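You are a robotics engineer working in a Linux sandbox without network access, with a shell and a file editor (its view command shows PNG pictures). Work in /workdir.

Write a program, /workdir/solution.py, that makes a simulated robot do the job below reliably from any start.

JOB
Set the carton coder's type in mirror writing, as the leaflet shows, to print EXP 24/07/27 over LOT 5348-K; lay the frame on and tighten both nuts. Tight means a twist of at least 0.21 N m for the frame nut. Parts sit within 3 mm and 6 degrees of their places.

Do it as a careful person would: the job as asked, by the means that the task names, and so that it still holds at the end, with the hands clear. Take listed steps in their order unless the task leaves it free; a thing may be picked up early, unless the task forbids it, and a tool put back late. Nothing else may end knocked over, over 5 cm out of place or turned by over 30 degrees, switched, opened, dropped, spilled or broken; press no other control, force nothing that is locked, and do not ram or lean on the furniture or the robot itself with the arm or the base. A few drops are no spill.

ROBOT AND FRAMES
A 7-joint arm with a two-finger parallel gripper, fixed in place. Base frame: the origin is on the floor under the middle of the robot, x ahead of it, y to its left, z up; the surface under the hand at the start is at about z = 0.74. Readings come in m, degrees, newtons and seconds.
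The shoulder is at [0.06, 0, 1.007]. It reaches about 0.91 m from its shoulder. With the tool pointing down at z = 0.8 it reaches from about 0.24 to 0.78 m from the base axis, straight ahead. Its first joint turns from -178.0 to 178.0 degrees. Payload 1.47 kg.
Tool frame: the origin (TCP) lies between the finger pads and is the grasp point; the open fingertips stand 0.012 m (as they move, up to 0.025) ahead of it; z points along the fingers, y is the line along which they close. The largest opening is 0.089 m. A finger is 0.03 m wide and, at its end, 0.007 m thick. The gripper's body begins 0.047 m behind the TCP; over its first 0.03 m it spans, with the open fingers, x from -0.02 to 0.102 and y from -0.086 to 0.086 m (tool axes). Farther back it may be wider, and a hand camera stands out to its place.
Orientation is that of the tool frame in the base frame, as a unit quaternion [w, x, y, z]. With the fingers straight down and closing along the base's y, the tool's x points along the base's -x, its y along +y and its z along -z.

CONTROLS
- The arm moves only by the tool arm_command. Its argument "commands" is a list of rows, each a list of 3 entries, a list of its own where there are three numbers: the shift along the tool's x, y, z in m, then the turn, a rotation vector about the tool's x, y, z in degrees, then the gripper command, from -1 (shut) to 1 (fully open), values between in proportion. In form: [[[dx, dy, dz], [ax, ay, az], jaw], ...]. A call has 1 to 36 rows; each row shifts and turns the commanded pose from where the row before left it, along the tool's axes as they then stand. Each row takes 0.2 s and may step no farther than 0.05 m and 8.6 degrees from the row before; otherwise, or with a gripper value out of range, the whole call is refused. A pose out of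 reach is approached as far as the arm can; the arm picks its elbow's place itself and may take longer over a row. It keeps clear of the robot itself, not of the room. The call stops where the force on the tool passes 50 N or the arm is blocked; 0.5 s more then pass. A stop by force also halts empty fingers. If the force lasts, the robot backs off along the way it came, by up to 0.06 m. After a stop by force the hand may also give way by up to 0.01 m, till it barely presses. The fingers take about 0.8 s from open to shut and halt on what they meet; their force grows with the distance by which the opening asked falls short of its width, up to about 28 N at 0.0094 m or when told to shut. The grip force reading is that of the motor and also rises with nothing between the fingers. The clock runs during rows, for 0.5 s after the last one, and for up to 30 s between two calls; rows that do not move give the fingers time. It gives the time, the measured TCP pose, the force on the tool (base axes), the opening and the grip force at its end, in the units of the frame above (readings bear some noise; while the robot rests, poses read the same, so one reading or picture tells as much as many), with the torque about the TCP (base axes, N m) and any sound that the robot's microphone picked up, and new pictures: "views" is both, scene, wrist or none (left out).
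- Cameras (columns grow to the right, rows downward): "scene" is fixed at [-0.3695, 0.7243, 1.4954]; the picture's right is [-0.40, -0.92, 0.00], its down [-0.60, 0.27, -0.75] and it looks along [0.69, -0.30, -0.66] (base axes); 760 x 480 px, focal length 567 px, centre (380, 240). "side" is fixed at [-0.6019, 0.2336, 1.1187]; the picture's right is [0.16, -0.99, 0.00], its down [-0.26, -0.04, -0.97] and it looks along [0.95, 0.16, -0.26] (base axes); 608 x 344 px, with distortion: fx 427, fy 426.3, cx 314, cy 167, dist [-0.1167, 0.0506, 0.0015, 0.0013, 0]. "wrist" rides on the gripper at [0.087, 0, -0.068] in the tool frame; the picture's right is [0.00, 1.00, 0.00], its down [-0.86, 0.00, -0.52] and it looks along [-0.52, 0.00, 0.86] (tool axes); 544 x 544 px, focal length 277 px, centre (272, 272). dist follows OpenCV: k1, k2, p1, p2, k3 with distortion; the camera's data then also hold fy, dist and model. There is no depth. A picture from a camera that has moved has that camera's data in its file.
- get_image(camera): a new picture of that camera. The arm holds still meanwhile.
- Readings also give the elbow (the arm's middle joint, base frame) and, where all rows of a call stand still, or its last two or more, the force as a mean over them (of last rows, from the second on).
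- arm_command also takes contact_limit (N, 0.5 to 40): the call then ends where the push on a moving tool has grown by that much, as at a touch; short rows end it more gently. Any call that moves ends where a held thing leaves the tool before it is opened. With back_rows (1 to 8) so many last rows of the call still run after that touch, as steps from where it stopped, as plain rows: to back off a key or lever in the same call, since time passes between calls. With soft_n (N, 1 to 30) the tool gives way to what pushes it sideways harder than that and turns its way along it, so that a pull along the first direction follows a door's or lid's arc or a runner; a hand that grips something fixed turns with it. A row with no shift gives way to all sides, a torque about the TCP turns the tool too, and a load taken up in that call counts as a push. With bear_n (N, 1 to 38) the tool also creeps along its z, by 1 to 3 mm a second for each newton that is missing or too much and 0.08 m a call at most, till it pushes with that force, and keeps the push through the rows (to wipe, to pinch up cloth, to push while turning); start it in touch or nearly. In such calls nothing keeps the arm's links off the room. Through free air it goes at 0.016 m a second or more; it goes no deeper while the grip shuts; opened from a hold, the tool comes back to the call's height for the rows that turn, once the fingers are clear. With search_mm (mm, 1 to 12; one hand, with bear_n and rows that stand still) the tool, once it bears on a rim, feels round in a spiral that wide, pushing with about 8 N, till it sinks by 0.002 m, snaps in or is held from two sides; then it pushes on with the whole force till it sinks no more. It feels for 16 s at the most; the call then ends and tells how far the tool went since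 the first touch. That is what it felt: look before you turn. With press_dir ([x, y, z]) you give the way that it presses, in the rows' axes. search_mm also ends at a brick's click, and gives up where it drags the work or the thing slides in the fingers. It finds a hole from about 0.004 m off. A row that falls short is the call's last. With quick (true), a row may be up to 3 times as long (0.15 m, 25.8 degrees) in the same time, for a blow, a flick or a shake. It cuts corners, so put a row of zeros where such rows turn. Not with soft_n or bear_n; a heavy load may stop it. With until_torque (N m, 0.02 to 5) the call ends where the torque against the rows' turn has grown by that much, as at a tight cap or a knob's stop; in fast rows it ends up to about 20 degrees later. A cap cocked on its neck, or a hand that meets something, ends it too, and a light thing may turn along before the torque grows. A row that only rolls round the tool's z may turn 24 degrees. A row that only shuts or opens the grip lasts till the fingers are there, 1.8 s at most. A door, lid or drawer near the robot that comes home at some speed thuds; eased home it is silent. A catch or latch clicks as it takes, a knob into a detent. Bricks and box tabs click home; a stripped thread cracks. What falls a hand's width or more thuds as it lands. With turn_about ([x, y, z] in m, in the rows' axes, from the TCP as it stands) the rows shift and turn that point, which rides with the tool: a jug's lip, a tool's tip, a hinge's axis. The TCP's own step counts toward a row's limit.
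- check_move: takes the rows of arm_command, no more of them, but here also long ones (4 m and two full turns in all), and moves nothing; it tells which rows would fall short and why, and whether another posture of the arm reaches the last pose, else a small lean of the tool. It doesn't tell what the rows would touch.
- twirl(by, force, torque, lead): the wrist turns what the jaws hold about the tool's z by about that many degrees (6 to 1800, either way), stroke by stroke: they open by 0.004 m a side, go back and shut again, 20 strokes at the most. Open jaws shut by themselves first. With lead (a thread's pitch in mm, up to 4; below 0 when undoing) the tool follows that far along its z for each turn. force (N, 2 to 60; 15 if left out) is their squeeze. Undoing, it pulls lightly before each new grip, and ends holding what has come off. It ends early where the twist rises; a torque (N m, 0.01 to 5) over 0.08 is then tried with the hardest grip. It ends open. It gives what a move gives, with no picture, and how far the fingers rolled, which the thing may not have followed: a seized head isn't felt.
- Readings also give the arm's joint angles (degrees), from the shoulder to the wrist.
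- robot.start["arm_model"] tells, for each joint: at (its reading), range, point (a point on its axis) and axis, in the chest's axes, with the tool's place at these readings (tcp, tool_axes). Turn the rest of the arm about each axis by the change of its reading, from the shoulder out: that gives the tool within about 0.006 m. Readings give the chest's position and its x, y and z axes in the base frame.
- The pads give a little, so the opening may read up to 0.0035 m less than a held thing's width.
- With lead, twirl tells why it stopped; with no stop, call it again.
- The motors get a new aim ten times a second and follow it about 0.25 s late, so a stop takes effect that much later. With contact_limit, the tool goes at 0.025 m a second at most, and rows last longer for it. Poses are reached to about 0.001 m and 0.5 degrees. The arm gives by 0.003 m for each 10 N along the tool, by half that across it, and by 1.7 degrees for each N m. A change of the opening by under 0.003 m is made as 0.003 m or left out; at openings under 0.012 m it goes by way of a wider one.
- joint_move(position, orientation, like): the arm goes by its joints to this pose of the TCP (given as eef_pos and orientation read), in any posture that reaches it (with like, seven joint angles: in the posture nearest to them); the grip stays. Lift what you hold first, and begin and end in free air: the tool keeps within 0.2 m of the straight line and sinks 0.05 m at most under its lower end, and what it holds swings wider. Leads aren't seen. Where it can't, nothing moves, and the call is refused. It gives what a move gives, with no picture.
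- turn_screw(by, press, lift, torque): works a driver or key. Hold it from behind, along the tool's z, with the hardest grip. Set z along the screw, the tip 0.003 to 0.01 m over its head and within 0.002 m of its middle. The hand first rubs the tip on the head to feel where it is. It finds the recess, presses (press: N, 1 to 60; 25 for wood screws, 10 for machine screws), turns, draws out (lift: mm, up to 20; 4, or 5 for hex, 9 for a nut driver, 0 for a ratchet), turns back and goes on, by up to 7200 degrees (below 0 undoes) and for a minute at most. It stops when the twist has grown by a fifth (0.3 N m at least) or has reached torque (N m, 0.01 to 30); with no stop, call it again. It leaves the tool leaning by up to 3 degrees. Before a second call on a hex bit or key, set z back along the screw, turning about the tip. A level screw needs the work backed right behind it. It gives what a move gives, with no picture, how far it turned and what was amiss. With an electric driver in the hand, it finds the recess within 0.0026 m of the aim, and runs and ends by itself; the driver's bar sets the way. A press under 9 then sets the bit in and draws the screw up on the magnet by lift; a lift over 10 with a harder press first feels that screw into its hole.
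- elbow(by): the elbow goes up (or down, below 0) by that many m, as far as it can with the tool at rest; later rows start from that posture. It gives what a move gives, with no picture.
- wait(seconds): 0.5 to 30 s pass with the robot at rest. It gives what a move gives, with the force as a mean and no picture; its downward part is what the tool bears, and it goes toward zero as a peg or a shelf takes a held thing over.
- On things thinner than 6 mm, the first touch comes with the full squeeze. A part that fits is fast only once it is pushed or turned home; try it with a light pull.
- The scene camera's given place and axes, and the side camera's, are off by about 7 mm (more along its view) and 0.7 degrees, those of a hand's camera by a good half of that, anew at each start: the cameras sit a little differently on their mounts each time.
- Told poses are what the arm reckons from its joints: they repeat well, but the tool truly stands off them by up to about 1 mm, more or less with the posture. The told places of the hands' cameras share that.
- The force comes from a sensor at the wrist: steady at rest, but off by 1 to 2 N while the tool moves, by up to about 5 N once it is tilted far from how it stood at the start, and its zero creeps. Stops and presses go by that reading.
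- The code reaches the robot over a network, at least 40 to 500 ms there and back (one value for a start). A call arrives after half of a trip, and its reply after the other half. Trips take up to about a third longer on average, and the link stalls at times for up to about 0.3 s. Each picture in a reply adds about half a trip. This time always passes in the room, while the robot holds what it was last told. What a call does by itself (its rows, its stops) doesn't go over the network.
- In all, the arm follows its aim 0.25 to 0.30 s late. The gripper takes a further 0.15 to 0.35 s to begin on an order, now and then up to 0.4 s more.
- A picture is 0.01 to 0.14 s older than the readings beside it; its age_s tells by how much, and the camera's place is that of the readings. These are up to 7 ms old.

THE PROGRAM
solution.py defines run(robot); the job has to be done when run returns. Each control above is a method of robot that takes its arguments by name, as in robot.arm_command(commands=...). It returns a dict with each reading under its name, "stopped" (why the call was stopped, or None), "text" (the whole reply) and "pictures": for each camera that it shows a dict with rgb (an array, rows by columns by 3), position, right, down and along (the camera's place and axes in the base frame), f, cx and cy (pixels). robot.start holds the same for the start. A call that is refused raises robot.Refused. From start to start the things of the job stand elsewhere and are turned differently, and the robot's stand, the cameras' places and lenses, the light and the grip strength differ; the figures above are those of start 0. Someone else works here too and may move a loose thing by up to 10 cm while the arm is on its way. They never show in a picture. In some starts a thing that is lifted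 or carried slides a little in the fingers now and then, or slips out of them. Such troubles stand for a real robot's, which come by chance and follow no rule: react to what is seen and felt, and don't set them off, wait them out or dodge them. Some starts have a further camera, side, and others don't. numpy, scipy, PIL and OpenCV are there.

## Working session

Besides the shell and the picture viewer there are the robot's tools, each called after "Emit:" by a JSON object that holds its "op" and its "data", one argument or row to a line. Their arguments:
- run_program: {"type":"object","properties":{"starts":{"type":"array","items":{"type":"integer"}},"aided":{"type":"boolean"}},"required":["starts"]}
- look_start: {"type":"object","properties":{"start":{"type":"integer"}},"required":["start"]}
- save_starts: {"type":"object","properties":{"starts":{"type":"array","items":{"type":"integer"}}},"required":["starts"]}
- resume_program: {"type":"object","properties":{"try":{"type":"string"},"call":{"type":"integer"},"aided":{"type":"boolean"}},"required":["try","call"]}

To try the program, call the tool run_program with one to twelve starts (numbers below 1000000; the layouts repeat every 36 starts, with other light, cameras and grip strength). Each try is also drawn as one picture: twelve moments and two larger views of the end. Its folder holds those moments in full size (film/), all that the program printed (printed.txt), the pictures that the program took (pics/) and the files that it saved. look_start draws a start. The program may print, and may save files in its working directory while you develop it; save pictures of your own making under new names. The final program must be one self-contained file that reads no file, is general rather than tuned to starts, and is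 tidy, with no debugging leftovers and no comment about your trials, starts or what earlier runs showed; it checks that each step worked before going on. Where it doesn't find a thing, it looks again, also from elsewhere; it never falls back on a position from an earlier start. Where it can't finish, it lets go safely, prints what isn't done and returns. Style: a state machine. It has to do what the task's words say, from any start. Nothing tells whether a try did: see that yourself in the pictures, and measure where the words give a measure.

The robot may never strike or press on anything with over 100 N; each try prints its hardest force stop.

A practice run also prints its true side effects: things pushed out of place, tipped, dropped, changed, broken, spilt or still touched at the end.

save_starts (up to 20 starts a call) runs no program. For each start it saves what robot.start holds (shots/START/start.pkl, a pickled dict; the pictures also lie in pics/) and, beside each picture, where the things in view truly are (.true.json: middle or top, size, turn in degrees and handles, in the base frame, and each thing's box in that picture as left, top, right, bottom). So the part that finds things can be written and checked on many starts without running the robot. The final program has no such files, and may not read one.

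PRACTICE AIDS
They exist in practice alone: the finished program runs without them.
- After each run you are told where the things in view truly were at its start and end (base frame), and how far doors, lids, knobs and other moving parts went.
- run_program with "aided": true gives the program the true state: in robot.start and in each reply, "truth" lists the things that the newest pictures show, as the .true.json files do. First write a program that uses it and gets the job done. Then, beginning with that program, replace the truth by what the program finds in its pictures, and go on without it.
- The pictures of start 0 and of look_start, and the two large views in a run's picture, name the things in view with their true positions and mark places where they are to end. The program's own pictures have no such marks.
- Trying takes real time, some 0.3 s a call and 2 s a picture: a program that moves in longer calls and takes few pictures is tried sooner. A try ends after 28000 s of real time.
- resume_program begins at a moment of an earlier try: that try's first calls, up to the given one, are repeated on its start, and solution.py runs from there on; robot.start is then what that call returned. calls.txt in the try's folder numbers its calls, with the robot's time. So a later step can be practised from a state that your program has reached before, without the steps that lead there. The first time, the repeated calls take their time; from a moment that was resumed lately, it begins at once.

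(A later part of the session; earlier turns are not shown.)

```bash
cd /workdir && for s in 0 28; do echo "#### $s"; grep -v " spot \| == \|holder 0\|sits \|refit " runs/019_start$s/log.txt | sed 's/\[(0\..*//' | cut -c1-190 ; done
```

```text
#### 0
[6] cal 0.9365 1548 <375.6 467.5 760.0|-0.08 0.02 -44.91> <1.0 -2.3 -2.0|0.05 -0.19 -0.32>
[17] approach EXP<356.1 256.9 772.0|0.00 0.00 60.19> t0.33 EXP<356.0 256.1 772.0|0.00 0.00 60.37> t0.56 grip(h0 l0 z8 o38 D) 48
[20] shut 0.0180 0.0180 <0.1 -0.2 0.1|0.12 -0.20 0.12>
[24] NOTE drop EXP <438.8 412.7 850.0|-172.93 49.34 0.16>
[24] LOST <438.8 412.7 850.0|-172.93 49.34 0.16>
[26] approach EXP<452.9 414.4 792.0|0.00 0.00 -65.90> t0.53 EXP<453.0 414.3 792.0|0.00 0.00 -65.99> t0.56 grip(h180 l0 z8 o38 D) 50
[29] shut 0.0180 0.0180 <-0.2 0.2 -0.4|-0.06 -0.10 -0.23>
[32] held 0.6939 <0.0 0.0 -0.5|0.00 0.00 0.00>
[34] lowered 0.0001 True [ -0.1   0.1 -31.9]
[37] approach 0<544.6 172.4 776.0|0.00 0.00 -37.93> t0.43 0<545.0 172.8 776.0|0.00 0.00 -37.70> t0.55 grip(h180 l0 z8 o38 D) 58
[40] shut 0.0180 0.0180 <0.0 0.1 -0.4|0.22 -0.07 0.00>
[44] NOTE drop 0 <432.1 402.7 850.0|-65.60 -167.61 0.25>
[44] LOST <432.1 402.7 850.0|-65.60 -167.61 0.25>
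[48] fallen <451.8 398.8 767.1|-27.75 87.68 27.39> 0.8490 298 
[48] GIVEUP there is no way to take hold of the part '0'
[50] approach LOT<318.0 381.1 772.0|0.00 0.00 168.50> t0.46 LOT<318.0 381.0 772.0|0.00 0.00 166.95> t0.55 grip(h180 l0 z8 o38 D) 46
[53] shut 0.0180 0.0180 <-0.2 -0.3 0.2|-0.33 0.15 -0.19>
[57] NOTE drop LOT <400.2 391.4 850.0|-87.51 -157.23 -0.51>
[57] LOST <400.2 391.4 850.0|-87.51 -157.23 -0.51>
[61] fallen <321.4 235.6 752.9|35.49 110.68 87.46> 0.3922 200 
[64] fallen <451.0 399.4 759.7|-20.94 94.99 33.38> 0.5723 285 
[64] GIVEUP there is no way to take hold of the part 'LOT'
[66] approach 5<505.4 203.3 776.0|0.00 0.00 -37.38> t0.47 5<505.6 203.2 776.0|0.00 0.00 -37.70> t0.54 grip(h180 l0 z8 o38 D) 54
[69] shut 0.0180 0.0180 <-0.2 0.3 0.1|-0.11 0.04 0.36>
[73] NOTE drop 5 <417.4 356.8 850.0|66.12 167.41 0.13>
[73] LOST <417.4 356.8 850.0|66.12 167.41 0.13>
[77] fallen <453.6 397.2 766.7|-27.77 90.27 26.19> 0.7733 266 
[77] GIVEUP there is no way to take hold of the part '5'
[79] approach 3<546.3 255.5 776.0|0.00 0.00 -38.45> t0.43 3<545.7 255.7 776.0|0.00 0.00 -37.85> t0.56 grip(h180 l0 z8 o38 D) 50
[82] shut 0.0180 0.0180 <-0.3 0.5 0.1|-0.04 -0.11 -0.04>
[86] NOTE drop 3 <419.2 381.4 850.0|65.74 167.48 -0.01>
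[86] LOST <419.2 381.4 850.0|65.74 167.48 -0.01>
[90] fallen <453.8 397.1 766.5|-27.43 89.72 25.98> 0.8116 280 
[90] GIVEUP there is no way to take hold of the part '3'
[92] approach 8<198.4 726.0 776.0|0.00 0.00 -57.60> t0.50 8<198.8 726.1 776.0|0.00 0.00 -58.21> t0.67 grip(h90 l24 z6 o33 relay) 18
[95] shut 0.0152 0.0152 <-0.1 0.3 0.1|-0.06 0.34 -0.16>
[97] place <268.0 528.1 792.0|0.00 0.00 -44.91> grip(h90 l24 z6 o33 relay)
[101] lowered 0.0003 True [  0.3   0.5 -31.7]
[104] approach 8<268.0 528.1 792.0|0.00 0.00 -44.91> t0.67 8<268.3 528.3 792.0|0.00 0.00 -44.81> t0.56 grip(h180 l0 z14 o30 D) 39
[107] shut 0.0180 0.0180 <0.3 -0.1 0.0|-0.02 0.26 -0.04>
[111] NOTE drop 8 <303.6 495.0 850.0|-68.61 -166.29 -0.09>
[111] LOST <303.6 495.0 850.0|-68.61 -166.29 -0.09>
[115] fallen <336.1 536.5 768.4|66.69 88.56 75.51> 0.7804 295 
[116] approach 8<336.1 536.5 768.4|66.69 88.56 75.51> t0.00 8<336.3 536.3 768.5|67.09 89.17 75.19> t0.00 grip(h-90 l90 z-12 o29 relay) 2
[119] shut 0.0152 0.0152 <-0.3 -0.3 -0.4|-0.21 0.05 0.17>
[121] place <279.2 517.0 768.9|93.61 38.87 32.99> grip(h-90 l90 z-12 o29 relay)
[124] lowered -0.0002 True [ -0.3  -0.4 -32.1]
[126] LOST <279.2 517.0 768.9|93.61 38.87 32.99>
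[130] fallen <278.8 516.4 768.4|92.87 39.47 33.30> 0.8355 315 
[131] approach 8<278.8 516.4 768.4|92.87 39.47 33.30> t0.00 8<278.5 516.4 768.3|92.34 39.15 33.39> t0.00 grip(h90 l52 z0 o29 relay) 2
[134] shut 0.0152 0.0152 <-0.5 0.1 -0.3|-0.30 -0.01 -0.02>
[136] place <436.6 361.5 793.0|0.04 -7.85 -179.72> grip(h90 l52 z1 o29 relay)
[138] lowered 0.0158 True [ -0.1   0.1 -16.1]
[140] LOST <436.6 361.5 793.0|0.04 -7.85 -179.72>
[144] fallen <454.3 396.5 766.7|-28.13 89.79 27.38> 0.8029 277 
[144] GIVEUP there is no way to take hold of the part '8'
[146] approach -<85.1 657.3 776.0|0.00 0.00 -58.40> t0.40 -<85.6 657.2 776.0|0.00 0.00 -58.55> t0.54 grip(h180 l0 z8 o38 D) 44
[149] shut 0.0180 0.0180 <0.1 -0.7 -0.2|0.06 0.10 -0.24>
[153] NOTE drop - <247.4 534.6 850.0|-75.03 -163.53 0.02>
[153] LOST <247.4 534.6 850.0|-75.03 -163.53 0.02>
[155] approach -<228.5 610.4 772.0|0.00 0.00 29.11> t0.47 -<228.9 609.5 772.0|0.00 0.00 30.19> t0.55 grip(h180 l0 z8 o38 D) 44
[158] shut 0.0180 0.0180 <-0.3 -0.4 0.8|-0.25 0.05 0.17>
[161] held 0.6946 <0.0 0.0 -0.2|0.00 0.00 0.00>
[165] lowered -0.0002 True [  0.1  -0.1 -32.2]
[168] approach K<586.4 307.3 776.0|0.00 0.00 -38.52> t0.48 K<586.3 307.7 776.0|0.00 0.00 -37.73> t0.54 grip(h180 l0 z8 o38 D) 44
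[171] shut 0.0180 0.0180 <-1.0 -0.2 -0.3|0.22 -0.07 0.30>
[175] NOTE drop K <376.0 445.1 850.0|-66.76 -167.15 0.28>
[175] LOST <376.0 445.1 850.0|-66.76 -167.15 0.28>
[177] approach K<408.5 570.2 772.0|0.00 0.00 167.05> t0.37 K<409.0 570.7 772.0|0.00 0.00 166.84> t0.53 grip(h180 l0 z8 o38 D) 31
[180] shut 0.0180 0.0180 <0.0 -0.2 -0.1|-0.25 -0.20 0.28>
[183] held 0.7072 <0.0 -0.0 0.1|0.00 0.00 0.00>
[185] lowered -0.0004 True [ -0.3  -0.1 -32.4]
[188] approach blank<238.8 390.5 772.0|0.00 0.00 35.89> t0.44 blank<238.8 390.4 772.0|0.00 0.00 36.72> t0.54 grip(h0 l0 z8 o38 D) 50
[191] shut 0.0180 0.0180 <0.3 0.9 0.6|0.04 -0.11 -0.00>
[195] NOTE drop blank <283.9 470.9 850.0|104.66 146.36 -0.06>
[195] LOST <283.9 470.9 850.0|104.66 146.36 -0.06>
[199] fallen <273.5 424.4 748.7|82.30 -66.78 -57.35> 0.8474 461 
[200] approach blank<273.5 424.4 748.7|82.30 -66.78 -57.35> t0.00 blank<273.4 424.3 748.8|81.36 -66.03 -58.05> t0.00 grip(h90 l52 z-0 o48 relay) 2
[203] shut 0.0341 0.0340 <-0.4 0.9 -0.1|0.08 -0.00 -0.13>
[205] place <436.6 361.5 793.0|0.01 -7.85 -179.75> grip(h90 l52 z0 o48 relay)
[206]   + arm_command out of reach, approached as far as the arm can: row 20 (row 20: joint 3 at its end (1 is at the shoulder); short by 0.003 m and 3.0 degrees)
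[208]   + arm_command out of reach, approached as far as the arm can: row 1 (row 1: joint 3 at its end (1 is at the shoulder); short by 0.004 m and 4.0 degrees)
[208] lowered 0.0439 False [ 76.9 -40.4  30.7]
[210] LOST <436.6 361.5 793.0|0.01 -7.85 -179.75>
[214] fallen <453.8 397.5 770.9|-28.74 91.70 28.75> 0.5112 228 
[214] GIVEUP there is no way to take hold of the part 'blank'
[216] approach nut<207.1 439.0 756.0|0.00 0.00 0.00> t0.42 nut<207.0 439.6 756.0|0.00 0.00 0.00> t0.48 grip(h71 l0 z12 o42 D) 99
[219] shut 0.0276 0.0270 <-0.4 -0.2 0.4|-0.07 0.09 -0.29>
[223] NOTE drop nut <404.9 388.9 850.0|163.45 75.32 0.13>
[223] LOST <404.9 388.9 850.0|163.45 75.32 0.13>
[225] approach nut<364.7 352.3 756.0|0.00 0.00 0.00> t0.36 None grip(h49 l0 z12 o42 D) 9
[225] LOST <364.7 352.3 756.0|0.00 0.00 0.00>
[227] approach nut<363.6 351.8 756.0|0.00 0.00 0.00> t0.49 None grip(h49 l0 z12 o42 D) 10
[227] LOST <363.6 351.8 756.0|0.00 0.00 0.00>
[229] approach nut<363.7 351.9 756.0|0.00 0.00 0.00> t0.50 nut<366.6 353.1 756.0|0.00 0.00 0.00> t0.43 grip(h29 l0 z12 o42 D) 10
[232] shut 0.0279 0.0270 <0.5 0.9 0.6|-0.11 -0.03 0.13>
[236] NOTE drop nut <436.6 366.1 850.0|170.21 58.33 0.02>
[236] LOST <436.6 366.1 850.0|170.21 58.33 0.02>
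[240] fallen <347.4 543.1 800.4|-100.05 40.97 102.04> 0.4368 76 
[243] fallen <388.6 439.0 798.4|23.43 88.39 -23.18> 0.3253 54 
[247] fallen <451.8 288.9 753.2|100.95 37.28 -105.89> 0.6552 114 
[247] GIVEUP there is no way to take hold of the part 'nut'
[249]   + arm_command out of reach, approached as far as the arm can: row 23 (row 23: joint 6 at its end (1 is at the shoulder); short by 0.004 m and 1.0 degrees)
[249] approach nut<33.9 538.1 756.0|0.00 0.00 0.00> t0.44 nut<33.7 538.4 756.0|0.00 0.00 0.00> t0.41 grip(h-127 l34 z16 o42 relay) 1
[250]   + arm_command out of reach, approached as far as the arm can: row 1 (row 1: joint 3, 6 at its end (1 is at the shoulder); short by 0.015 m and 5.0 degrees)
[250] shut 0.0409 0.0270 <50.5 -114.1 -72.2|-3.09 -10.44 40.80>
[250] NOTE miss None 0.0409
[252]   + arm_command out of reach, approached as far as the arm can: row 1 (row 1: joint 3, 6 at its end (1 is at the shoulder); short by 0.02 m and 0.0 degrees)
[252] LOST <33.7 538.4 756.0|0.00 0.00 0.00>
[253]   + arm_command out of reach, approached as far as the arm can: row 1 (row 1: joint 3, 6 at its end (1 is at the shoulder); short by 0.026 m and 0.0 degrees)
[254]   + arm_command out of reach, approached as far as the arm can: row 1 (row 1: joint 3, 6 at its end (1 is at the shoulder); short by 0.02 m and 7.0 degrees)
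[254] approach nut<33.8 538.6 756.0|0.00 0.00 0.00> t0.42 nut<33.9 538.4 756.0|0.00 0.00 0.00> t0.42 grip(h-127 l34 z16 o42 relay) 1
[255]   + arm_command out of reach, approached as far as the arm can: row 1 (row 1: joint 3, 6 at its end (1 is at the shoulder); short by 0.021 m and 7.0 degrees)
[255] shut 0.0409 0.0270 <56.6 -114.2 -77.7|-2.85 -10.33 40.74>
[255] NOTE miss None 0.0409
[257]   + arm_command out of reach, approached as far as the arm can: row 1 (row 1: joint 3, 6 at its end (1 is at the shoulder); short by 0.02 m and 0.0 degrees)
[257] LOST <33.9 538.4 756.0|0.00 0.00 0.00>
[258]   + arm_command out of reach, approached as far as the arm can: row 1 (row 1: joint 3, 6 at its end (1 is at the shoulder); short by 0.017 m and 0.0 degrees)
[259]   + arm_command out of reach, approached as far as the arm can: row 1 (row 1: joint 3, 6 at its end (1 is at the shoulder); short by 0.016 m and 6.0 degrees)
[259] approach nut<33.7 538.5 756.0|0.00 0.00 0.00> t0.41 nut<33.8 538.6 756.0|0.00 0.00 0.00> t0.41 grip(h-127 l34 z16 o42 relay) 1
[260]   + arm_command out of reach, approached as far as the arm can: row 1 (row 1: joint 3, 6 at its end (1 is at the shoulder); short by 0.021 m and 7.0 degrees)
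[260] shut 0.0409 0.0270 <64.3 -113.3 -83.5|-3.36 -10.25 39.88>
[260] NOTE miss None 0.0409
[262]   + arm_command out of reach, approached as far as the arm can: row 1 (row 1: joint 3, 6 at its end (1 is at the shoulder); short by 0.022 m and 0.0 degrees)
[262] LOST <33.8 538.6 756.0|0.00 0.00 0.00>
[263]   + arm_command out of reach, approached as far as the arm can: row 1 (row 1: joint 3, 6 at its end (1 is at the shoulder); short by 0.011 m and 0.0 degrees)
[264]   + arm_command out of reach, approached as far as the arm can: row 1 (row 1: joint 3, 6 at its end (1 is at the shoulder); short by 0.02 m and 7.0 degrees)
[264] approach nut<33.9 538.7 756.0|0.00 0.00 0.00> t0.38 nut<33.9 538.6 756.0|0.00 0.00 0.00> t0.39 grip(h-127 l34 z16 o42 relay) 1
[265]   + arm_command out of reach, approached as far as the arm can: row 1 (row 1: joint 3, 6 at its end (1 is at the shoulder); short by 0.022 m and 6.0 degrees)
[265] shut 0.0409 0.0270 <69.6 -113.7 -87.8|-3.18 -10.41 39.45>
[265] NOTE miss None 0.0409
[267]   + arm_command out of reach, approached as far as the arm can: row 1 (row 1: joint 3, 6 at its end (1 is at the shoulder); short by 0.02 m and 0.0 degrees)
[267] LOST <33.9 538.6 756.0|0.00 0.00 0.00>
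[268]   + arm_command out of reach, approached as far as the arm can: row 1 (row 1: joint 3, 6 at its end (1 is at the shoulder); short by 0.003 m and 0.0 degrees)
[269]   + arm_command out of reach, approached as far as the arm can: row 1 (row 1: joint 3, 6 at its end (1 is at the shoulder); short by 0.019 m and 6.0 degrees)
[269] approach nut<33.8 538.5 756.0|0.00 0.00 0.00> t0.37 nut<33.7 538.7 756.0|0.00 0.00 0.00> t0.38 grip(h-127 l34 z16 o42 relay) 1
[270]   + arm_command out of reach, approached as far as the arm can: row 1 (row 1: joint 3, 6 at its end (1 is at the shoulder); short by 0.022 m and 6.0 degrees)
[270] shut 0.0409 0.0270 <75.5 -112.8 -92.4|-3.41 -10.40 38.78>
[270] NOTE miss None 0.0409
[272]   + arm_command out of reach, approached as far as the arm can: row 1 (row 1: joint 3, 6 at its end (1 is at the shoulder); short by 0.022 m and 0.0 degrees)
[272] LOST <33.7 538.7 756.0|0.00 0.00 0.00>
[274]   + arm_command out of reach, approached as far as the arm can: row 15 (row 15: joint 6 at its end (1 is at the shoulder); short by 0.002 m and 3.0 degrees)
[274] approach nut<34.7 538.7 756.0|0.00 0.00 0.00> t0.31 nut<34.0 538.5 756.0|0.00 0.00 0.00> t0.44 grip(h-127 l34 z16 o42 relay) 2
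[275]   + arm_command out of reach, approached as far as the arm can: row 1 (row 1: joint 6 at its end (1 is at the shoulder); short by 0.006 m and 5.0 degrees)
[275] shut 0.0409 0.0270 <63.7 -10.9 -67.0|-11.12 -14.26 43.83>
[275] NOTE miss None 0.0409
[277]   + arm_command out of reach, approached as far as the arm can: row 1 (row 1: joint 3, 6 at its end (1 is at the shoulder); short by 0.011 m and 0.0 degrees)
[277] LOST <34.0 538.5 756.0|0.00 0.00 0.00>
[278]   + arm_command out of reach, approached as far as the arm can: row 1 (row 1: joint 3, 6 at its end (1 is at the shoulder); short by 0.008 m and 0.0 degrees)
[279]   + arm_command out of reach, approached as far as the arm can: row 1 (row 1: joint 6 at its end (1 is at the shoulder); short by 0.005 m and 6.0 degrees)
[279] approach nut<34.1 538.6 756.0|0.00 0.00 0.00> t0.42 nut<34.2 538.6 756.0|0.00 0.00 0.00> t0.43 grip(h-127 l34 z16 o42 relay) 1
[280]   + arm_command out of reach, approached as far as the arm can: row 1 (row 1: joint 3, 6 at its end (1 is at the shoulder); short by 0.01 m and 6.0 degrees)
[280] shut 0.0409 0.0270 <79.6 -13.9 -84.8|-11.15 -14.26 43.88>
[280] NOTE miss None 0.0409
[282]   + arm_command out of reach, approached as far as the arm can: row 1 (row 1: joint 3, 6 at its end (1 is at the shoulder); short by 0.023 m and 0.0 degrees)
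[282] LOST <34.2 538.6 756.0|0.00 0.00 0.00>
[284]   + arm_command out of reach, approached as far as the arm can: row 15 (row 15: joint 6 at its end (1 is at the shoulder); short by 0.003 m and 3.0 degrees)
[284] approach nut<34.4 538.6 756.0|0.00 0.00 0.00> t0.42 nut<33.9 538.6 756.0|0.00 0.00 0.00> t0.39 grip(h-127 l34 z16 o42 relay) 1
[285]   + arm_command out of reach, approached as far as the arm can: row 1 (row 1: joint 6 at its end (1 is at the shoulder); short by 0.006 m and 5.0 degrees)
[285] shut 0.0409 0.0270 <65.0 -11.5 -66.3|-11.56 -14.12 44.70>
[285] NOTE miss None 0.0409
[287]   + arm_command out of reach, approached as far as the arm can: row 1 (row 1: joint 3, 6 at its end (1 is at the shoulder); short by 0.011 m and 0.0 degrees)
[287] LOST <33.9 538.6 756.0|0.00 0.00 0.00>
[288]   + arm_command out of reach, approached as far as the arm can: row 1 (row 1: joint 3, 6 at its end (1 is at the shoulder); short by 0.013 m and 0.0 degrees)
[288] GIVEUP the part 'nut' couldn't be put in place
[289]   + arm_command out of reach, approached as far as the arm can: row 1 (row 1: joint 3, 6 at its end (1 is at the shoulder); short by 0.02 m and 0.0 degrees)
#### 28
[6] cal 0.9319 1547 <445.9 65.3 760.0|-0.04 0.04 -89.82> <2.2 -1.1 -2.4|-0.32 0.30 -0.12>
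[17] approach EXP<266.5 -62.8 772.0|0.00 0.00 29.22> t0.31 None grip(h180 l12 z7 o36 relay) 10
[17] LOST <266.5 -62.8 772.0|0.00 0.00 29.22>
[21] fallen <270.4 5.3 772.5|0.39 -2.90 26.69> 0.7896 409 
[22] approach EXP<270.4 5.3 772.5|0.39 -2.90 26.69> t0.00 EXP<271.3 6.8 772.7|-1.02 -3.58 25.97> t0.00 grip(h90 l45 z1 o48 relay) 8
[25] shut 0.0345 0.0340 <0.3 0.1 -0.4|-0.10 -0.01 0.00>
[27] place <412.6 184.2 792.0|0.00 0.00 -89.82> grip(h90 l45 z1 o48 relay)
[31] lowered 0.0000 True [ -0.3   0.1 -32. ]
[34] approach EXP<412.6 184.2 792.0|0.00 0.00 -89.82> t0.00 EXP<412.7 184.3 792.0|0.00 0.00 -88.76> t0.59 grip(h180 l0 z14 o30 D) 44
[37] shut 0.0179 0.0180 <-0.7 0.0 0.4|-0.16 -0.33 -0.06>
[41] NOTE drop EXP <465.6 21.3 850.0|126.63 127.53 -0.15>
[41] LOST <465.6 21.3 850.0|126.63 127.53 -0.15>
[45] fallen <469.0 43.6 772.1|73.68 -66.28 -73.21> 0.4922 252 
[48] fallen <572.2 154.0 748.5|72.18 74.81 69.02> 0.3349 144 
[52] fallen <515.0 -66.0 751.5|99.29 -3.14 -13.64> 0.5023 220 
[52] GIVEUP there is no way to take hold of the part 'EXP'
[54] approach 0<382.7 -239.1 776.0|-0.00 -0.00 -91.45> t0.49 0<382.9 -239.7 776.0|-0.00 -0.00 -92.27> t0.56 grip(h180 l0 z8 o38 D) 60
[57] shut 0.0179 0.0180 <0.0 0.1 0.0|-0.08 -0.08 -0.17>
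[61] NOTE drop 0 <438.8 -44.9 850.0|128.01 126.45 0.00>
[61] LOST <438.8 -44.9 850.0|128.01 126.45 0.00>
[65] fallen <413.5 -8.0 767.8|-34.91 85.99 34.61> 0.7710 330 
[66] approach 0<413.5 -8.0 767.8|-34.91 85.99 34.61> t0.00 0<413.6 -7.8 767.8|-34.07 86.49 34.18> t0.00 grip(h180 l45 z1 o32 relay) 3
[69] shut 0.0179 0.0180 <-0.2 0.7 -1.0|-0.30 -0.08 -0.28>
[71] place <412.6 184.2 792.0|-0.00 -0.00 -179.82> grip(h-180 l45 z2 o32 relay)
[77] lowered 0.0001 True [ -0.2   0.  -31.9]
[80] approach 0<412.6 184.2 792.0|-0.00 -0.00 -179.82> t0.00 0<412.5 184.0 792.0|0.00 0.00 179.78> t0.56 grip(h180 l0 z8 o38 D) 54
[83] shut 0.0179 0.0180 <0.2 -0.9 0.1|0.11 -0.00 0.01>
[86] held 0.8188 <0.0 0.0 -0.2|0.00 0.00 0.00>
[91] lowered 0.0002 True [ -0.1   0.4 -31.8]
[94] approach LOT<287.2 316.4 772.0|0.00 0.00 151.30> t0.50 LOT<287.1 316.0 772.0|0.00 0.00 151.76> t0.58 grip(h180 l0 z8 o38 D) 50
[97] shut 0.0179 0.0180 <-0.5 -0.9 -0.5|0.19 -0.17 0.00>
[100]   + arm_command heard: thud
[101] NOTE drop LOT <385.8 65.7 850.0|154.01 93.11 -0.30>
[101] LOST <385.8 65.7 850.0|154.01 93.11 -0.30>
[105] fallen <430.1 110.2 773.6|-3.23 91.51 2.98> 0.3679 195 
[109] fallen <517.4 -67.4 750.4|96.60 -8.19 -1.85> 0.3628 197 
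[114] fallen <513.6 -66.3 753.3|97.15 -3.45 -14.46> 0.5046 221 
[114] GIVEUP there is no way to take hold of the part 'LOT'
[116] approach 5<384.7 -189.3 776.0|-0.00 -0.00 -92.00> t0.53 5<384.4 -189.7 776.0|-0.00 -0.00 -92.09> t0.57 grip(h180 l0 z8 o38 D) 54
[119] shut 0.0179 0.0180 <-0.3 -0.5 -0.4|0.16 -0.16 0.02>
[123] NOTE drop 5 <410.8 -11.1 850.0|127.51 127.04 -0.30>
[123] LOST <410.8 -11.1 850.0|127.51 127.04 -0.30>
[127] fallen <476.2 -59.1 767.4|14.86 89.49 -15.38> 0.8684 330 
[127] GIVEUP there is no way to take hold of the part '5'
[129] approach 3<450.0 -192.5 776.0|-0.00 -0.00 -92.81> t0.45 3<450.5 -192.2 776.0|-0.00 -0.00 -92.41> t0.57 grip(h180 l0 z8 o38 D) 51
[132] shut 0.0179 0.0180 <-0.4 0.0 -0.1|-0.16 0.33 -0.14>
[136] NOTE drop 3 <435.9 -88.3 850.0|-128.61 -125.86 -0.23>
[136] LOST <435.9 -88.3 850.0|-128.61 -125.86 -0.23>
[138] approach 3<438.8 -119.7 772.0|0.00 0.00 -89.30> t0.47 3<439.5 -120.6 772.0|-0.00 -0.00 -90.25> t0.59 grip(h180 l0 z8 o36 relay) 27
[141] shut 0.0179 0.0180 <-0.4 -0.3 -0.4|-0.00 -0.16 -0.09>
[143] place <412.6 184.2 792.0|0.00 0.00 -89.82> grip(h-180 l0 z8 o36 relay)
[148] lowered -0.0003 True [ -0.6   0.6 -32.3]
[151] approach 3<412.6 184.2 792.0|0.00 0.00 -89.82> t0.59 3<412.7 185.1 792.0|0.00 0.00 -89.72> t0.57 grip(h180 l0 z14 o30 D) 42
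[154] shut 0.0179 0.0180 <-0.5 -0.5 0.4|0.00 -0.16 0.12>
[157] held 0.8408 <0.0 -0.0 -0.6|0.00 0.00 0.00>
[163] lowered 0.0000 True [  0.3   0.4 -32. ]
[166] approach 8<514.2 371.2 776.0|0.00 0.00 -79.38> t0.52 8<514.2 371.1 776.0|0.00 0.00 -79.79> t0.58 grip(h180 l0 z8 o38 D) 52
[169] shut 0.0179 0.0180 <-0.7 -1.0 0.9|0.25 -0.06 0.07>
[173] NOTE drop 8 <459.1 212.0 850.0|-122.02 -132.22 0.19>
[173] LOST <459.1 212.0 850.0|-122.02 -132.22 0.19>
[177] fallen <472.0 227.8 748.2|69.69 78.90 64.73> 0.3836 150 
[180] fallen <472.5 304.0 752.8|-47.17 88.22 42.23> 0.6515 200 
[180] GIVEUP there is no way to take hold of the part '8'
[182] approach -<383.1 348.0 776.0|0.00 0.00 -79.58> t0.48 -<384.2 347.6 776.0|0.00 0.00 -79.69> t0.57 grip(h180 l0 z8 o38 D) 60
[185] shut 0.0179 0.0180 <-0.2 0.1 -0.2|-0.07 -0.09 0.08>
[189] NOTE drop - <403.5 194.8 850.0|122.80 131.51 -0.01>
[189] LOST <403.5 194.8 850.0|122.80 131.51 -0.01>
[190] GIVEUP there is no way to take hold of the part '-'
[192] approach K<515.7 -194.4 776.0|-0.00 -0.00 -92.24> t0.48 K<516.3 -194.8 776.0|-0.00 -0.00 -92.28> t0.56 grip(h180 l0 z8 o38 D) 50
[195] shut 0.0179 0.0180 <0.5 1.4 -0.5|-0.01 -0.32 -0.17>
[199] NOTE drop K <425.8 88.4 850.0|127.03 127.23 -0.32>
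[199] LOST <425.8 88.4 850.0|127.03 127.23 -0.32>
[203] fallen <476.2 -59.0 767.5|14.94 89.79 -15.47> 0.8684 330 
[203] GIVEUP there is no way to take hold of the part 'K'
[205] approach blank<327.9 -63.2 772.0|-0.00 -0.00 -153.58> t0.40 blank<328.2 -63.6 772.0|-0.00 -0.00 -154.09> t0.54 grip(h180 l0 z8 o38 D) 38
[208] shut 0.0179 0.0180 <0.2 -0.3 0.1|0.56 0.13 0.15>
[212] NOTE drop blank <389.5 79.9 850.0|-146.48 -104.09 0.42>
[212] LOST <389.5 79.9 850.0|-146.48 -104.09 0.42>
[216] fallen <322.0 100.7 746.0|70.12 104.67 70.62> 0.6716 319 
[217] approach blank<322.0 100.7 746.0|70.12 104.67 70.62> t0.00 blank<321.7 100.5 746.1|69.84 104.46 70.37> t0.00 grip(h-90 l105 z-25 o48 relay) 1
[220] shut 0.0341 0.0340 <-0.2 0.1 -0.7|-0.04 0.17 -0.07>
[222] place <428.3 184.3 768.9|76.01 76.25 64.73> grip(h-90 l105 z-25 o48 relay)
[227] lowered 0.0026 True [  0.3   2.5 -32.4]
[229] LOST <428.3 184.3 768.9|76.01 76.25 64.73>
[233] fallen <433.3 184.9 769.0|75.92 77.15 64.89> 0.8516 396 
[234] approach blank<433.3 184.9 769.0|75.92 77.15 64.89> t0.00 blank<433.7 184.6 768.7|77.02 77.99 64.07> t0.00 grip(h-90 l90 z-12 o48 relay) 2
[237] shut 0.0341 0.0340 <-0.0 0.0 -0.4|-0.15 -0.09 -0.22>
[239] place <396.8 184.2 768.9|76.20 -75.97 -64.48> grip(h-90 l90 z-12 o48 relay)
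[242] lowered 0.0002 True [ -0.5   0.3 -32.3]
[244] LOST <396.8 184.2 768.9|76.20 -75.97 -64.48>
[248] fallen <405.7 185.3 748.2|125.89 126.88 5.06> 0.5427 254 
[248] GIVEUP there is no way to take hold of the part 'blank'
[250] approach nut<283.8 144.3 756.0|0.00 0.00 0.00> t0.35 nut<283.9 145.4 756.0|0.00 0.00 0.00> t0.50 grip(h33 l0 z12 o42 D) 82
[253] shut 0.0272 0.0270 <0.6 0.3 0.4|0.08 0.14 0.05>
[257] NOTE drop nut <365.4 37.8 850.0|-179.11 -17.71 -0.12>
[257] LOST <365.4 37.8 850.0|-179.11 -17.71 -0.12>
[259] approach nut<351.3 -32.2 756.0|0.00 0.00 0.00> t0.38 nut<351.1 -32.1 756.0|0.00 0.00 0.00> t0.51 grip(h-6 l0 z12 o42 D) 13
[262] shut 0.0276 0.0270 <-0.0 -0.1 0.5|-0.11 0.01 0.01>
[266] NOTE drop nut <414.6 -57.2 850.0|179.38 -13.99 -0.01>
[266] LOST <414.6 -57.2 850.0|179.38 -13.99 -0.01>
[268] approach nut<376.0 -121.1 756.0|0.00 0.00 0.00> t0.43 nut<376.4 -121.2 756.0|0.00 0.00 0.00> t0.49 grip(h39 l0 z12 o42 D) 42
[270] shut 0.0416 0.0270 <-0.2 2.0 -7.5|0.25 -0.03 0.13>
[270] NOTE miss stopped in row 9: the force on the tool changed by as much as was asked; the commanded pose now lies on the row's line, as far along as the tool got 0.0416
[272] LOST <376.4 -121.2 756.0|0.00 0.00 0.00>
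[274] approach nut<375.7 -120.9 756.0|0.00 0.00 0.00> t0.42 nut<375.4 -121.1 756.0|0.00 0.00 0.00> t0.62 grip(h-101 l0 z12 o42 D) 40
[277] shut 0.0276 0.0270 <-0.6 -0.1 0.1|-0.10 -0.23 -0.08>
[283] lowered -0.0003 True [  0.2  -0.  -16.3]
[285] NOTE nut ok
[286] approach nut<375.4 -121.1 756.0|0.00 0.00 0.00> t0.50 nut<375.6 -121.1 756.0|0.00 0.00 0.00> t0.47 grip(h39 l0 z12 o42 D) 42
[289] shut 0.0276 0.0270 <0.8 -0.9 0.0|0.08 -0.22 0.09>
[296] lowered 0.0000 True [  0.4   0.2 -16. ]
[298] NOTE nut ok
```

```bash
cd /workdir && grep -l "left the tool" runs/01[0-6]*/log.txt runs/01[0-6]*/calls.txt 2>/dev/null; for f in runs/016*/log.txt; do grep -B6 -A8 "left the tool" $f | cut -c1-220 | sed "s|^|${f:5:11} |"; done | head -90; grep -h "slip\|left the" runs/016_start40/calls.txt | head
```

```text
runs/016_start40/log.txt
runs/016_start44/log.txt
016_start40 [117] == choose / clock 277 real 325
016_start40 [117] == approach / clock 277 real 325
016_start40 [118] approach /<150.1 547.6 776.0|0.00 0.00 -42.23> t0.52 /<150.9 547.5 776.0|0.00 0.00 -44.61> t0.62 grip(h180 l0 z8 o38 D)
016_start40 [118] == take / clock 280 real 328
016_start40 [121] shut 0.0180 0.0180 <-0.4 -0.3 0.0|0.21 -0.09 -0.05>
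016_start40 [124] == deliver / clock 290 real 339
016_start40 [125]   + arm_command stopped in row 9: the held thing left the tool; the commanded pose is now the measured one
016_start40 [125] LOST <393.8 491.1 849.2|-68.84 -166.07 0.36>
016_start40 [126] == search / clock 294 real 344
016_start40 [154] GIVEUP the part '/' wasn't found
016_start44 [55] == choose 4 clock 153 real 175
016_start44 [55] == approach 4 clock 153 real 175
016_start44 [56] approach 4<669.4 339.6 776.0|0.00 0.00 -42.87> t0.51 4<670.0 339.7 776.0|0.00 0.00 -44.74> t0.64 grip(h90 l12 z7 o33 relay)
016_start44 [56] == take 4 clock 157 real 179
016_start44 [59] shut 0.0152 0.0152 <0.3 0.2 0.2|-0.10 0.15 0.06>
016_start44 [62] == stand_aside 4 clock 168 real 191
016_start44 [63]   + arm_command stopped in row 12: the held thing left the tool; the commanded pose is now the measured one
016_start44 [63] LOST <302.9 489.2 849.2|-161.08 -67.20 -17.55>
016_start44 [64] == search 4 clock 173 real 197
016_start44 [65] == choose 4 clock 175 real 200
016_start44 [65] == approach 4 clock 175 real 200
016_start44 [66] approach 4<385.7 462.1 792.0|0.00 0.00 -47.57> t0.49 4<385.4 462.1 792.0|0.00 0.00 -48.77> t0.58 grip(h180 l0 z8 o38 D)
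016_start44 [66] == take 4 clock 180 real 204
016_start44 [69] shut 0.0180 0.0180 <-0.3 -0.2 -0.1|0.05 0.10 0.16>
016_start44 [72] == deliver 4 clock 191 real 215
016_start44 --
016_start44 [342] sits 0.6836
016_start44 [342] == choose nut clock 791 real 876
016_start44 [342] == approach nut clock 791 real 876
016_start44 [343] approach nut<275.9 366.6 756.0|0.00 0.00 0.00> t0.41 nut<276.2 367.1 756.0|0.00 0.00 0.00> t0.58 grip(h60 l0 z12 o42 D)
016_start44 [343] == take nut clock 794 real 879
016_start44 [346] shut 0.0280 0.0270 <-0.3 0.1 0.1|0.04 0.16 -0.09>
016_start44 [349]   + arm_command stopped in row 1: the held thing left the tool; the commanded pose is now the measured one
016_start44 [349] LOST <276.2 367.1 756.0|0.00 0.00 0.00>
016_start44 [350] == search nut clock 806 real 891
016_start44 [351] == choose nut clock 809 real 895
016_start44 [351] == approach nut clock 809 real 895
016_start44 [352] approach nut<218.4 426.7 756.0|0.00 0.00 0.00> t0.43 nut<218.5 427.1 756.0|0.00 0.00 0.00> t0.45 grip(h70 l0 z12 o42 D)
016_start44 [352] == take nut clock 812 real 897
016_start44 [355] shut 0.0272 0.0270 <-0.1 -0.1 -0.3|-0.16 0.03 -0.01>
016_start44 [358] == deliver nut clock 824 real 909
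```

```bash
cd /workdir && for s in 3 14; do echo "#### $s"; grep -v " spot \| == \|holder 0\|sits \|refit \|shut \|held \|LOST" runs/019_start$s/log.txt | sed 's/\[(0\..*//' | cut -c1-150 | grep -v "approach .* D) " | head -90; done
```

```text
#### 3
[6] cal 0.9007 1505 <431.8 -198.9 760.0|-0.08 0.04 -135.11> <2.5 -2.8 -8.5|0.37 -0.18 -0.11>
[24] NOTE drop EXP <389.7 -247.3 850.0|-173.11 -49.21 -0.22>
[28] fallen <398.1 -284.9 768.8|96.64 30.74 25.75> 0.9570 445 
[29] approach EXP<398.1 -284.9 768.8|96.64 30.74 25.75> t0.00 EXP<398.5 -285.3 768.9|97.50 30.97 25.65> t0.00 grip(h-90 l90 z-12 o48 relay) 2
[34] place <481.6 -80.3 768.9|45.48 -110.08 -93.44> grip(h-90 l90 z-12 o48 relay)
[38] lowered 0.0008 True [ -0.2   0.5 -32.7]
[44] fallen <309.8 -26.3 750.7|13.34 93.50 -13.65> 0.2110 115 
[47] fallen <482.5 -104.1 769.8|85.29 -36.83 -30.85> 0.4902 250 
[51] fallen <480.3 -100.6 772.2|95.49 -40.98 -31.74> 0.4631 251 
[54] fallen <486.7 -107.8 775.5|101.23 37.57 -103.87> 0.3685 171 
[58] fallen <488.6 -87.5 753.4|164.95 68.52 -2.01> 0.5166 234 
[58] GIVEUP there is no way to take hold of the part 'EXP'
[67] NOTE drop 0 <364.3 -242.0 850.0|166.96 67.27 0.00>
[71] fallen <242.2 -92.3 747.9|68.48 78.74 -120.40> 0.2931 114 
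[74] fallen <430.5 -240.8 787.3|-5.15 -1.17 45.00> 0.5133 213 
[75] approach 0<430.5 -240.8 787.3|-5.15 -1.17 45.00> t0.00 0<430.5 -240.8 787.3|-5.15 -1.17 45.00> t0.00 grip(h-90 l45 z1 o29 relay) 8
[78] NOTE miss None 0.0000
[84] fallen <433.0 -279.9 748.4|88.90 -30.94 -40.64> 0.6871 235 
[84] GIVEUP there is no way to take hold of the part '0'
[93] NOTE drop LOT <368.0 -184.4 850.0|-176.04 -37.53 0.32>
[97] fallen <386.7 -66.4 756.7|44.90 81.80 -45.13> 0.8201 465 
[98] approach LOT<386.7 -66.4 756.7|44.90 81.80 -45.13> t0.00 LOT<386.7 -66.7 757.0|44.99 81.91 -45.07> t0.00 grip(h180 l45 z6 o32 relay) 5
[103] place <492.8 -91.5 792.0|0.00 0.00 -45.11> grip(h180 l45 z6 o32 relay)
[105] lowered 0.0263 True [ 0.7  0.9 -5.7]
[112] fallen <419.8 12.6 736.4|-108.37 -138.89 12.64> 0.5427 229 
[113] approach LOT<419.8 12.6 736.4|-108.37 -138.89 12.64> t0.00 LOT<419.8 12.6 736.4|-108.37 -138.89 12.64> t0.00 grip(h-90 l142 z-32 o48 relay) 1
[118] place <503.9 -102.7 768.9|-45.48 110.08 -93.44> grip(h-90 l142 z-33 o48 relay)
[121] lowered 0.0316 True [ -1.1 -31.2 -36.6]
[127] fallen <497.5 -71.2 765.8|102.96 42.52 -100.65> 0.4007 216 
[130] fallen <509.7 -112.7 753.7|-164.42 -67.76 7.37> 0.3075 131 
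[134] fallen <515.3 -60.5 751.7|-67.75 -164.09 -3.97> 0.3853 178 
[137] fallen <498.0 -96.1 786.1|0.82 -1.87 43.72> 0.4394 214 
[141] fallen <396.2 -5.7 748.8|51.16 -104.31 -89.88> 0.7665 417 
[142] approach LOT<396.2 -5.7 748.8|51.16 -104.31 -89.88> t0.00 LOT<396.2 -5.8 748.7|51.79 -104.47 -89.37> t0.00 grip(h90 l60 z-2 o48 relay) 1
[147] place <489.3 -88.0 794.5|8.68 -21.20 -133.64> grip(h90 l60 z-2 o48 relay)
[149] lowered 0.0213 True [  0.    7.1 -11.9]
[155] fallen <355.8 -59.6 748.7|14.20 -130.52 -110.07> 0.8275 379 
[156] approach LOT<355.8 -59.6 748.7|14.20 -130.52 -110.07> t0.00 LOT<355.8 -59.8 748.7|14.34 -130.77 -109.68> t0.00 grip(h90 l60 z-2 o48 relay) 2
[161] place <489.3 -88.0 794.5|8.71 -21.19 -133.66> grip(h90 l60 z-1 o48 relay)
[163] lowered 0.0204 True [  0.8   6.2 -12.5]
[169] fallen <396.7 -69.4 748.7|44.96 -109.74 -93.05> 0.7381 341 
[169] GIVEUP there is no way to take hold of the part 'LOT'
[178] NOTE drop 5 <259.2 -252.2 850.0|-167.52 -65.85 -0.08>
[188] lowered 0.0002 True [ -0.1   0.4 -31.8]
[198] NOTE drop 3 <368.6 -213.7 850.0|166.58 68.18 -0.15>
[202] fallen <448.9 -232.0 758.8|163.10 66.77 7.80> 0.5000 164 
[205] fallen <403.5 -62.7 748.6|43.34 -110.70 -92.77> 0.6505 268 
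[206] approach 3<403.5 -62.7 748.6|43.34 -110.70 -92.77> t0.00 3<403.2 -62.6 748.5|43.49 -109.22 -93.13> t0.00 grip(h90 l52 z0 o29 relay) 2
[208] NOTE miss stopped in row 7: the force on the tool changed by as much as was asked; the commanded pose now lies on the row's line, as far along a
[214] fallen <404.5 -62.2 748.4|44.38 -110.40 -93.65> 0.6359 262 
[215] approach 3<404.5 -62.2 748.4|44.38 -110.40 -93.65> t0.00 3<404.8 -62.5 748.3|44.15 -110.34 -92.90> t0.00 grip(h90 l60 z-2 o29 relay) 2
[217] NOTE miss stopped in row 7: the force on the tool changed by as much as was asked; the commanded pose now lies on the row's line, as far along a
[223] fallen <404.4 -62.1 748.8|44.41 -109.94 -93.67> 0.5995 247 
[224] approach 3<404.4 -62.1 748.8|44.41 -109.94 -93.67> t0.00 3<404.3 -62.0 748.7|44.67 -108.74 -93.38> t0.00 grip(h90 l52 z0 o29 relay) 2
[226] NOTE miss stopped in row 7: the force on the tool changed by as much as was asked; the commanded pose now lies on the row's line, as far along a
[232] fallen <383.2 -162.7 747.7|90.74 -38.17 -34.11> 0.3463 142 
[235] fallen <304.3 -238.4 750.3|98.83 -29.99 -44.42> 0.4357 149 
[239] fallen <483.2 -304.0 755.8|28.76 72.90 -36.09> 0.6933 278 
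[240] approach 3<483.2 -304.0 755.8|28.76 72.90 -36.09> t0.00 3<483.5 -304.9 755.4|28.30 71.82 -36.41> t0.00 grip(h0 l75 z-1 o32 relay) 1
[245] place <481.4 -102.8 767.6|100.91 41.69 -100.91> grip(h0 l75 z-2 o32 relay)
[247] lowered 0.0259 True [-26.    0.6 -32.8]
[254] fallen <533.7 -72.0 749.2|41.35 -107.55 -93.70> 0.3659 131 
[257] fallen <515.1 -127.9 793.3|5.35 4.08 72.45> 0.1949 69 
[261] fallen <466.1 -173.6 793.9|86.13 61.31 53.28> 0.2318 86 
[265] fallen <314.6 -308.8 747.6|100.34 41.19 38.05> 0.3977 138 
[265] GIVEUP the part '3' wasn't found
[274] NOTE drop 8 <449.9 -150.1 850.0|166.65 67.75 -0.15>
[278] fallen <461.4 -148.2 770.2|-89.72 43.26 113.74> 0.3186 130 
[281] fallen <481.6 -132.8 792.4|0.26 0.09 42.40> 0.8303 318 
[292] lowered 0.0002 True [ -0.3   0.5 -31.8]
[302] NOTE drop - <513.1 -34.9 850.0|167.92 64.81 -0.09>
[313] lowered -0.0002 True [ -0.2   0.4 -32.2]
[323] NOTE drop K <363.2 -248.3 850.0|167.08 66.62 0.11>
[327] fallen <452.4 -219.9 768.0|50.75 79.68 -51.48> 0.7741 329 
[328] approach K<452.4 -219.9 768.0|50.75 79.68 -51.48> t0.00 K<452.5 -220.3 767.6|50.89 79.69 -51.41> t0.00 grip(h0 l60 z-2 o32 relay) 1
[333] place <490.8 -93.5 792.8|11.79 4.85 -134.71> grip(h0 l60 z-2 o32 relay)
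[335] lowered 0.0355 True [-5.9  0.2  3. ]
[341] fallen <503.2 -41.8 751.2|40.70 -103.59 -95.56> 0.4162 149 
[344]   + arm_command heard: thud
[345] fallen <565.1 -103.9 748.9|85.57 40.17 30.05> 0.4450 174 
[349] fallen <450.8 -65.2 748.3|100.18 0.08 -14.11> 0.7294 275 
[350] approach K<450.8 -65.2 748.3|100.18 0.08 -14.11> t0.00 K<451.1 -65.3 748.3|100.04 -1.00 -14.58> t0.00 grip(h-90 l135 z-32 o29 relay) 2
[355] place <503.9 -102.7 768.9|93.66 38.70 32.85> grip(h-89 l135 z-32 o29 relay)
[357] lowered 0.0240 True [  0.7  24.  -34.6]
[363] fallen <437.9 -98.6 751.3|95.07 32.65 -88.14> 0.7863 287 
[363] GIVEUP there is no way to take hold of the part 'K'
[374] NOTE drop blank <422.9 -132.8 850.0|-177.75 -27.94 -0.06>
[378] approach blank<405.8 -108.8 772.0|-0.00 -0.00 -120.49> t0.43 None grip(h90 l24 z11 o45 relay) 12
[382] fallen <399.0 -53.3 748.0|23.98 -125.08 -105.75> 0.8368 364 
[383] approach blank<399.0 -53.3 748.0|23.98 -125.08 -105.75> t0.00 blank<399.1 -53.5 748.1|23.94 -123.97 -106.60> t0.00 grip(h90 l52 z-0 o48 relay) 2
#### 14
[6] cal 0.8685 1426 <446.2 165.1 760.0|0.02 -0.02 -90.11> <2.7 -3.7 -2.3|0.07 -0.56 0.06>
[24] NOTE drop EXP <460.8 103.1 850.0|134.81 119.16 0.11>
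[28] fallen <473.1 110.3 751.4|107.72 1.79 -1.85> 0.4356 220 
[32] fallen <509.7 98.9 743.1|-111.18 -131.44 2.72> 0.3914 128 
[36] fallen <509.4 98.8 742.6|-111.90 -129.68 2.80> 0.4272 135 
[40] fallen <509.7 99.0 742.6|-111.24 -130.91 2.28> 0.4361 140 
[40] GIVEUP the part 'EXP' wasn't found
[49] NOTE drop 0 <449.6 51.7 850.0|-130.19 -124.30 -0.11>
[53] fallen <482.0 73.2 761.7|53.94 72.50 -70.38> 0.4248 161 
[56] fallen <413.9 3.2 749.3|74.54 -73.39 -67.53> 0.3607 136 
[60] fallen <409.4 -87.1 776.7|0.09 0.79 90.16> 0.7678 162 
[60] GIVEUP there is no way to take hold of the part '0'
[69] NOTE drop LOT <420.8 121.2 850.0|134.51 119.53 0.36>
[82] lowered 0.0003 True [ -0.    0.1 -31.7]
[84] GIVEUP there is no way to take hold of the part '5'
[93] NOTE drop 3 <425.4 109.0 850.0|-128.24 -125.90 0.03>
[97] fallen <480.8 147.8 782.7|-4.92 -7.55 179.32> 0.4151 159 
[100] fallen <422.8 161.0 765.9|-0.43 135.33 117.98> 0.4884 189 
[104] fallen <421.1 189.0 789.9|-3.09 -3.04 0.04> 0.4271 167 
[107] fallen <483.0 159.8 759.0|174.87 -0.34 7.15> 0.4660 178 
[111] fallen <446.9 3.3 750.5|71.44 66.85 73.52> 0.4756 195 
[115] fallen <439.9 326.8 743.0|126.38 -126.67 1.44> 0.3520 126 
[118] fallen <414.5 326.4 748.4|69.34 -76.48 -62.05> 0.3545 134 
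[118] GIVEUP the part '3' wasn't found
[127] NOTE drop 8 <424.7 214.2 850.0|127.32 126.96 0.16>
[131] fallen <420.6 225.7 763.5|49.09 67.50 -77.50> 0.4314 173 
[134] fallen <419.3 163.4 768.3|92.74 48.04 -98.28> 0.8622 338 
[135] approach 8<419.3 163.4 768.3|92.74 48.04 -98.28> t0.00 8<419.4 163.5 768.5|93.75 48.58 -97.59> t0.00 grip(h180 l45 z1 o32 relay) 5
[140] place <413.4 284.1 792.0|0.00 0.00 -0.11> grip(h180 l45 z1 o32 relay)
[141]   + arm_command out of reach, approached as far as the arm can: row 18 (row 18: the arm would meet the robot's body; short by 0.006 m and 7.0 de
[142]   + arm_command out of reach, approached as far as the arm can: row 3 (row 3: the arm would meet the robot's body; short by 0.004 m and 2.0 degr
[142] lowered 0.0465 False [ 2.8 -9.8 15.7]
[144]   + arm_command out of reach, approached as far as the arm can: row 1 (row 1: the arm would meet the robot's body; short by 0.025 m and 0.0 degr
[145]   + arm_command out of reach, approached as far as the arm can: row 1 (row 1: the arm would meet the robot's body; short by 0.009 m and 0.0 degr
[146]   + arm_command out of reach, approached as far as the arm can: row 1 (row 1: the arm would meet the robot's body; short by 0.032 m and 0.0 degr
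[147]   + arm_command out of reach, approached as far as the arm can: row 1 (row 1: the arm would meet the robot's body; short by 0.031 m and 0.0 degr
[148]   + arm_command out of reach, approached as far as the arm can: row 1 (row 1: the arm would meet the robot's body; short by 0.024 m and 0.0 degr
[149]   + arm_command out of reach, approached as far as the arm can: row 1 (row 1: the arm would meet the robot's body; short by 0.026 m and 0.0 degr
[149] GIVEUP the part '8' wasn't found
[150]   + arm_command out of reach, approached as far as the arm can: row 1 (row 1: the arm would meet the robot's body; short by 0.03 m and 0.0 degre
[151]   + arm_command out of reach, approached as far as the arm can: row 1 (row 1: the arm would meet the robot's body; short by 0.009 m and 0.0 degr
[152]   + arm_command out of reach, approached as far as the arm can: row 1 (row 1: the arm would meet the robot's body; short by 0.027 m and 0.0 degr
[153]   + arm_command out of reach, approached as far as the arm can: row 1 (row 1: the arm would meet the robot's body; short by 0.031 m and 0.0 degr
[154]   + arm_command out of reach, approached as far as the arm can: row 1 (row 1: the arm would meet the robot's body; short by 0.024 m and 0.0 degr
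[155]   + arm_command out of reach, approached as far as the arm can: row 1 (row 1: the arm would meet the robot's body; short by 0.026 m and 0.0 degr
[155] GIVEUP the part '-' wasn't found
[156]   + arm_command out of reach, approached as far as the arm can: row 1 (row 1: the arm would meet the robot's body; short by 0.03 m and 0.0 degre
[157]   + arm_command out of reach, approached as far as the arm can: row 1 (row 1: the arm would meet the robot's body; short by 0.009 m and 0.0 degr
[158]   + arm_command out of reach, approached as far as the arm can: row 1 (row 1: the arm would meet the robot's body; short by 0.029 m and 0.0 degr
[159]   + arm_command out of reach, approached as far as the arm can: row 1 (row 1: the arm would meet the robot's body; short by 0.026 m and 0.0 degr
[160]   + arm_command out of reach, approached as far as the arm can: row 1 (row 1: the arm would meet the robot's body; short by 0.024 m and 0.0 degr
[161]   + arm_command out of reach, approached as far as the arm can: row 1 (row 1: the arm would meet the robot's body; short by 0.031 m and 0.0 degr
[161] GIVEUP the part 'K' wasn't found
[162]   + arm_command out of reach, approached as far as the arm can: row 1 (row 1: the arm would meet the robot's body; short by 0.03 m and 0.0 degre
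[163]   + arm_command out of reach, approached as far as the arm can: row 1 (row 1: the arm would meet the robot's body; short by 0.009 m and 0.0 degr
[163] approach blank<273.6 48.5 772.0|0.00 0.00 -67.05> t0.28 None grip(h180 l12 z7 o36 relay) 23
[164]   + arm_command out of reach, approached as far as the arm can: row 1 (row 1: the arm would meet the robot's body; short by 0.027 m and 0.0 degr
[165]   + arm_command out of reach, approached as far as the arm can: row 1 (row 1: the arm would meet the robot's body; short by 0.026 m and 0.0 degr
[166]   + arm_command out of reach, approached as far as the arm can: row 1 (row 1: the arm would meet the robot's body; short by 0.024 m and 0.0 degr
[167]   + arm_command out of reach, approached as far as the arm can: row 1 (row 1: the arm would meet the robot's body; short by 0.031 m and 0.0 degr
[167] GIVEUP the part 'blank' wasn't found
[168]   + arm_command out of reach, approached as far as the arm can: row 1 (row 1: the arm would meet the robot's body; short by 0.03 m and 0.0 degre
[169]   + arm_command out of reach, approached as far as the arm can: row 1 (row 1: the arm would meet the robot's body; short by 0.009 m and 0.0 degr
[170]   + arm_command out of reach, approached as far as the arm can: row 1 (row 1: the arm would meet the robot's body; short by 0.027 m and 0.0 degr
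[171]   + arm_command out of reach, approached as far as the arm can: row 1 (row 1: the arm would meet the robot's body; short by 0.026 m and 0.0 degr
[172]   + arm_command out of reach, approached as far as the arm can: row 1 (row 1: the arm would meet the robot's body; short by 0.024 m and 0.0 degr
[173]   + arm_command out of reach, approached as far as the arm can: row 1 (row 1: the arm would meet the robot's body; short by 0.031 m and 0.0 degr
[174]   + arm_command out of reach, approached as far as the arm can: row 1 (row 1: the arm would meet the robot's body; short by 0.009 m and 0.0 degr
[175]   + arm_command out of reach, approached as far as the arm can: row 1 (row 1: the arm would meet the robot's body; short by 0.024 m and 0.0 degr
[176]   + arm_command out of reach, approached as far as the arm can: row 1 (row 1: the arm would meet the robot's body; short by 0.031 m and 0.0 degr
[177]   + arm_command out of reach, approached as far as the arm can: row 1 (row 1: the arm would meet the robot's body; short by 0.024 m and 0.0 degr
[178]   + arm_command out of reach, approached as far as the arm can: row 1 (row 1: the arm would meet the robot's body; short by 0.026 m and 0.0 degr
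[178] GIVEUP the part 'nut' wasn't found
[179]   + arm_command out of reach, approached as far as the arm can: row 1 (row 1: the arm would meet the robot's body; short by 0.03 m and 0.0 degre
[180]   + arm_command out of reach, approached as far as the arm can: row 1 (row 1: the arm would meet the robot's body; short by 0.024 m and 0.0 degr
[181]   + arm_command out of reach, approached as far as the arm can: row 1 (row 1: the arm would meet the robot's body; short by 0.031 m and 0.0 degr
[182]   + arm_command out of reach, approached as far as the arm can: row 1 (row 1: the arm would meet the robot's body; short by 0.024 m and 0.0 degr
[183]   + arm_command out of reach, approached as far as the arm can: row 1 (row 1: the arm would meet the robot's body; short by 0.026 m and 0.0 degr
[183] GIVEUP the part 'nut' wasn't found
[184]   + arm_command out of reach, approached as far as the arm can: row 1 (row 1: the arm would meet the robot's body; short by 0.03 m and 0.0 degre
```

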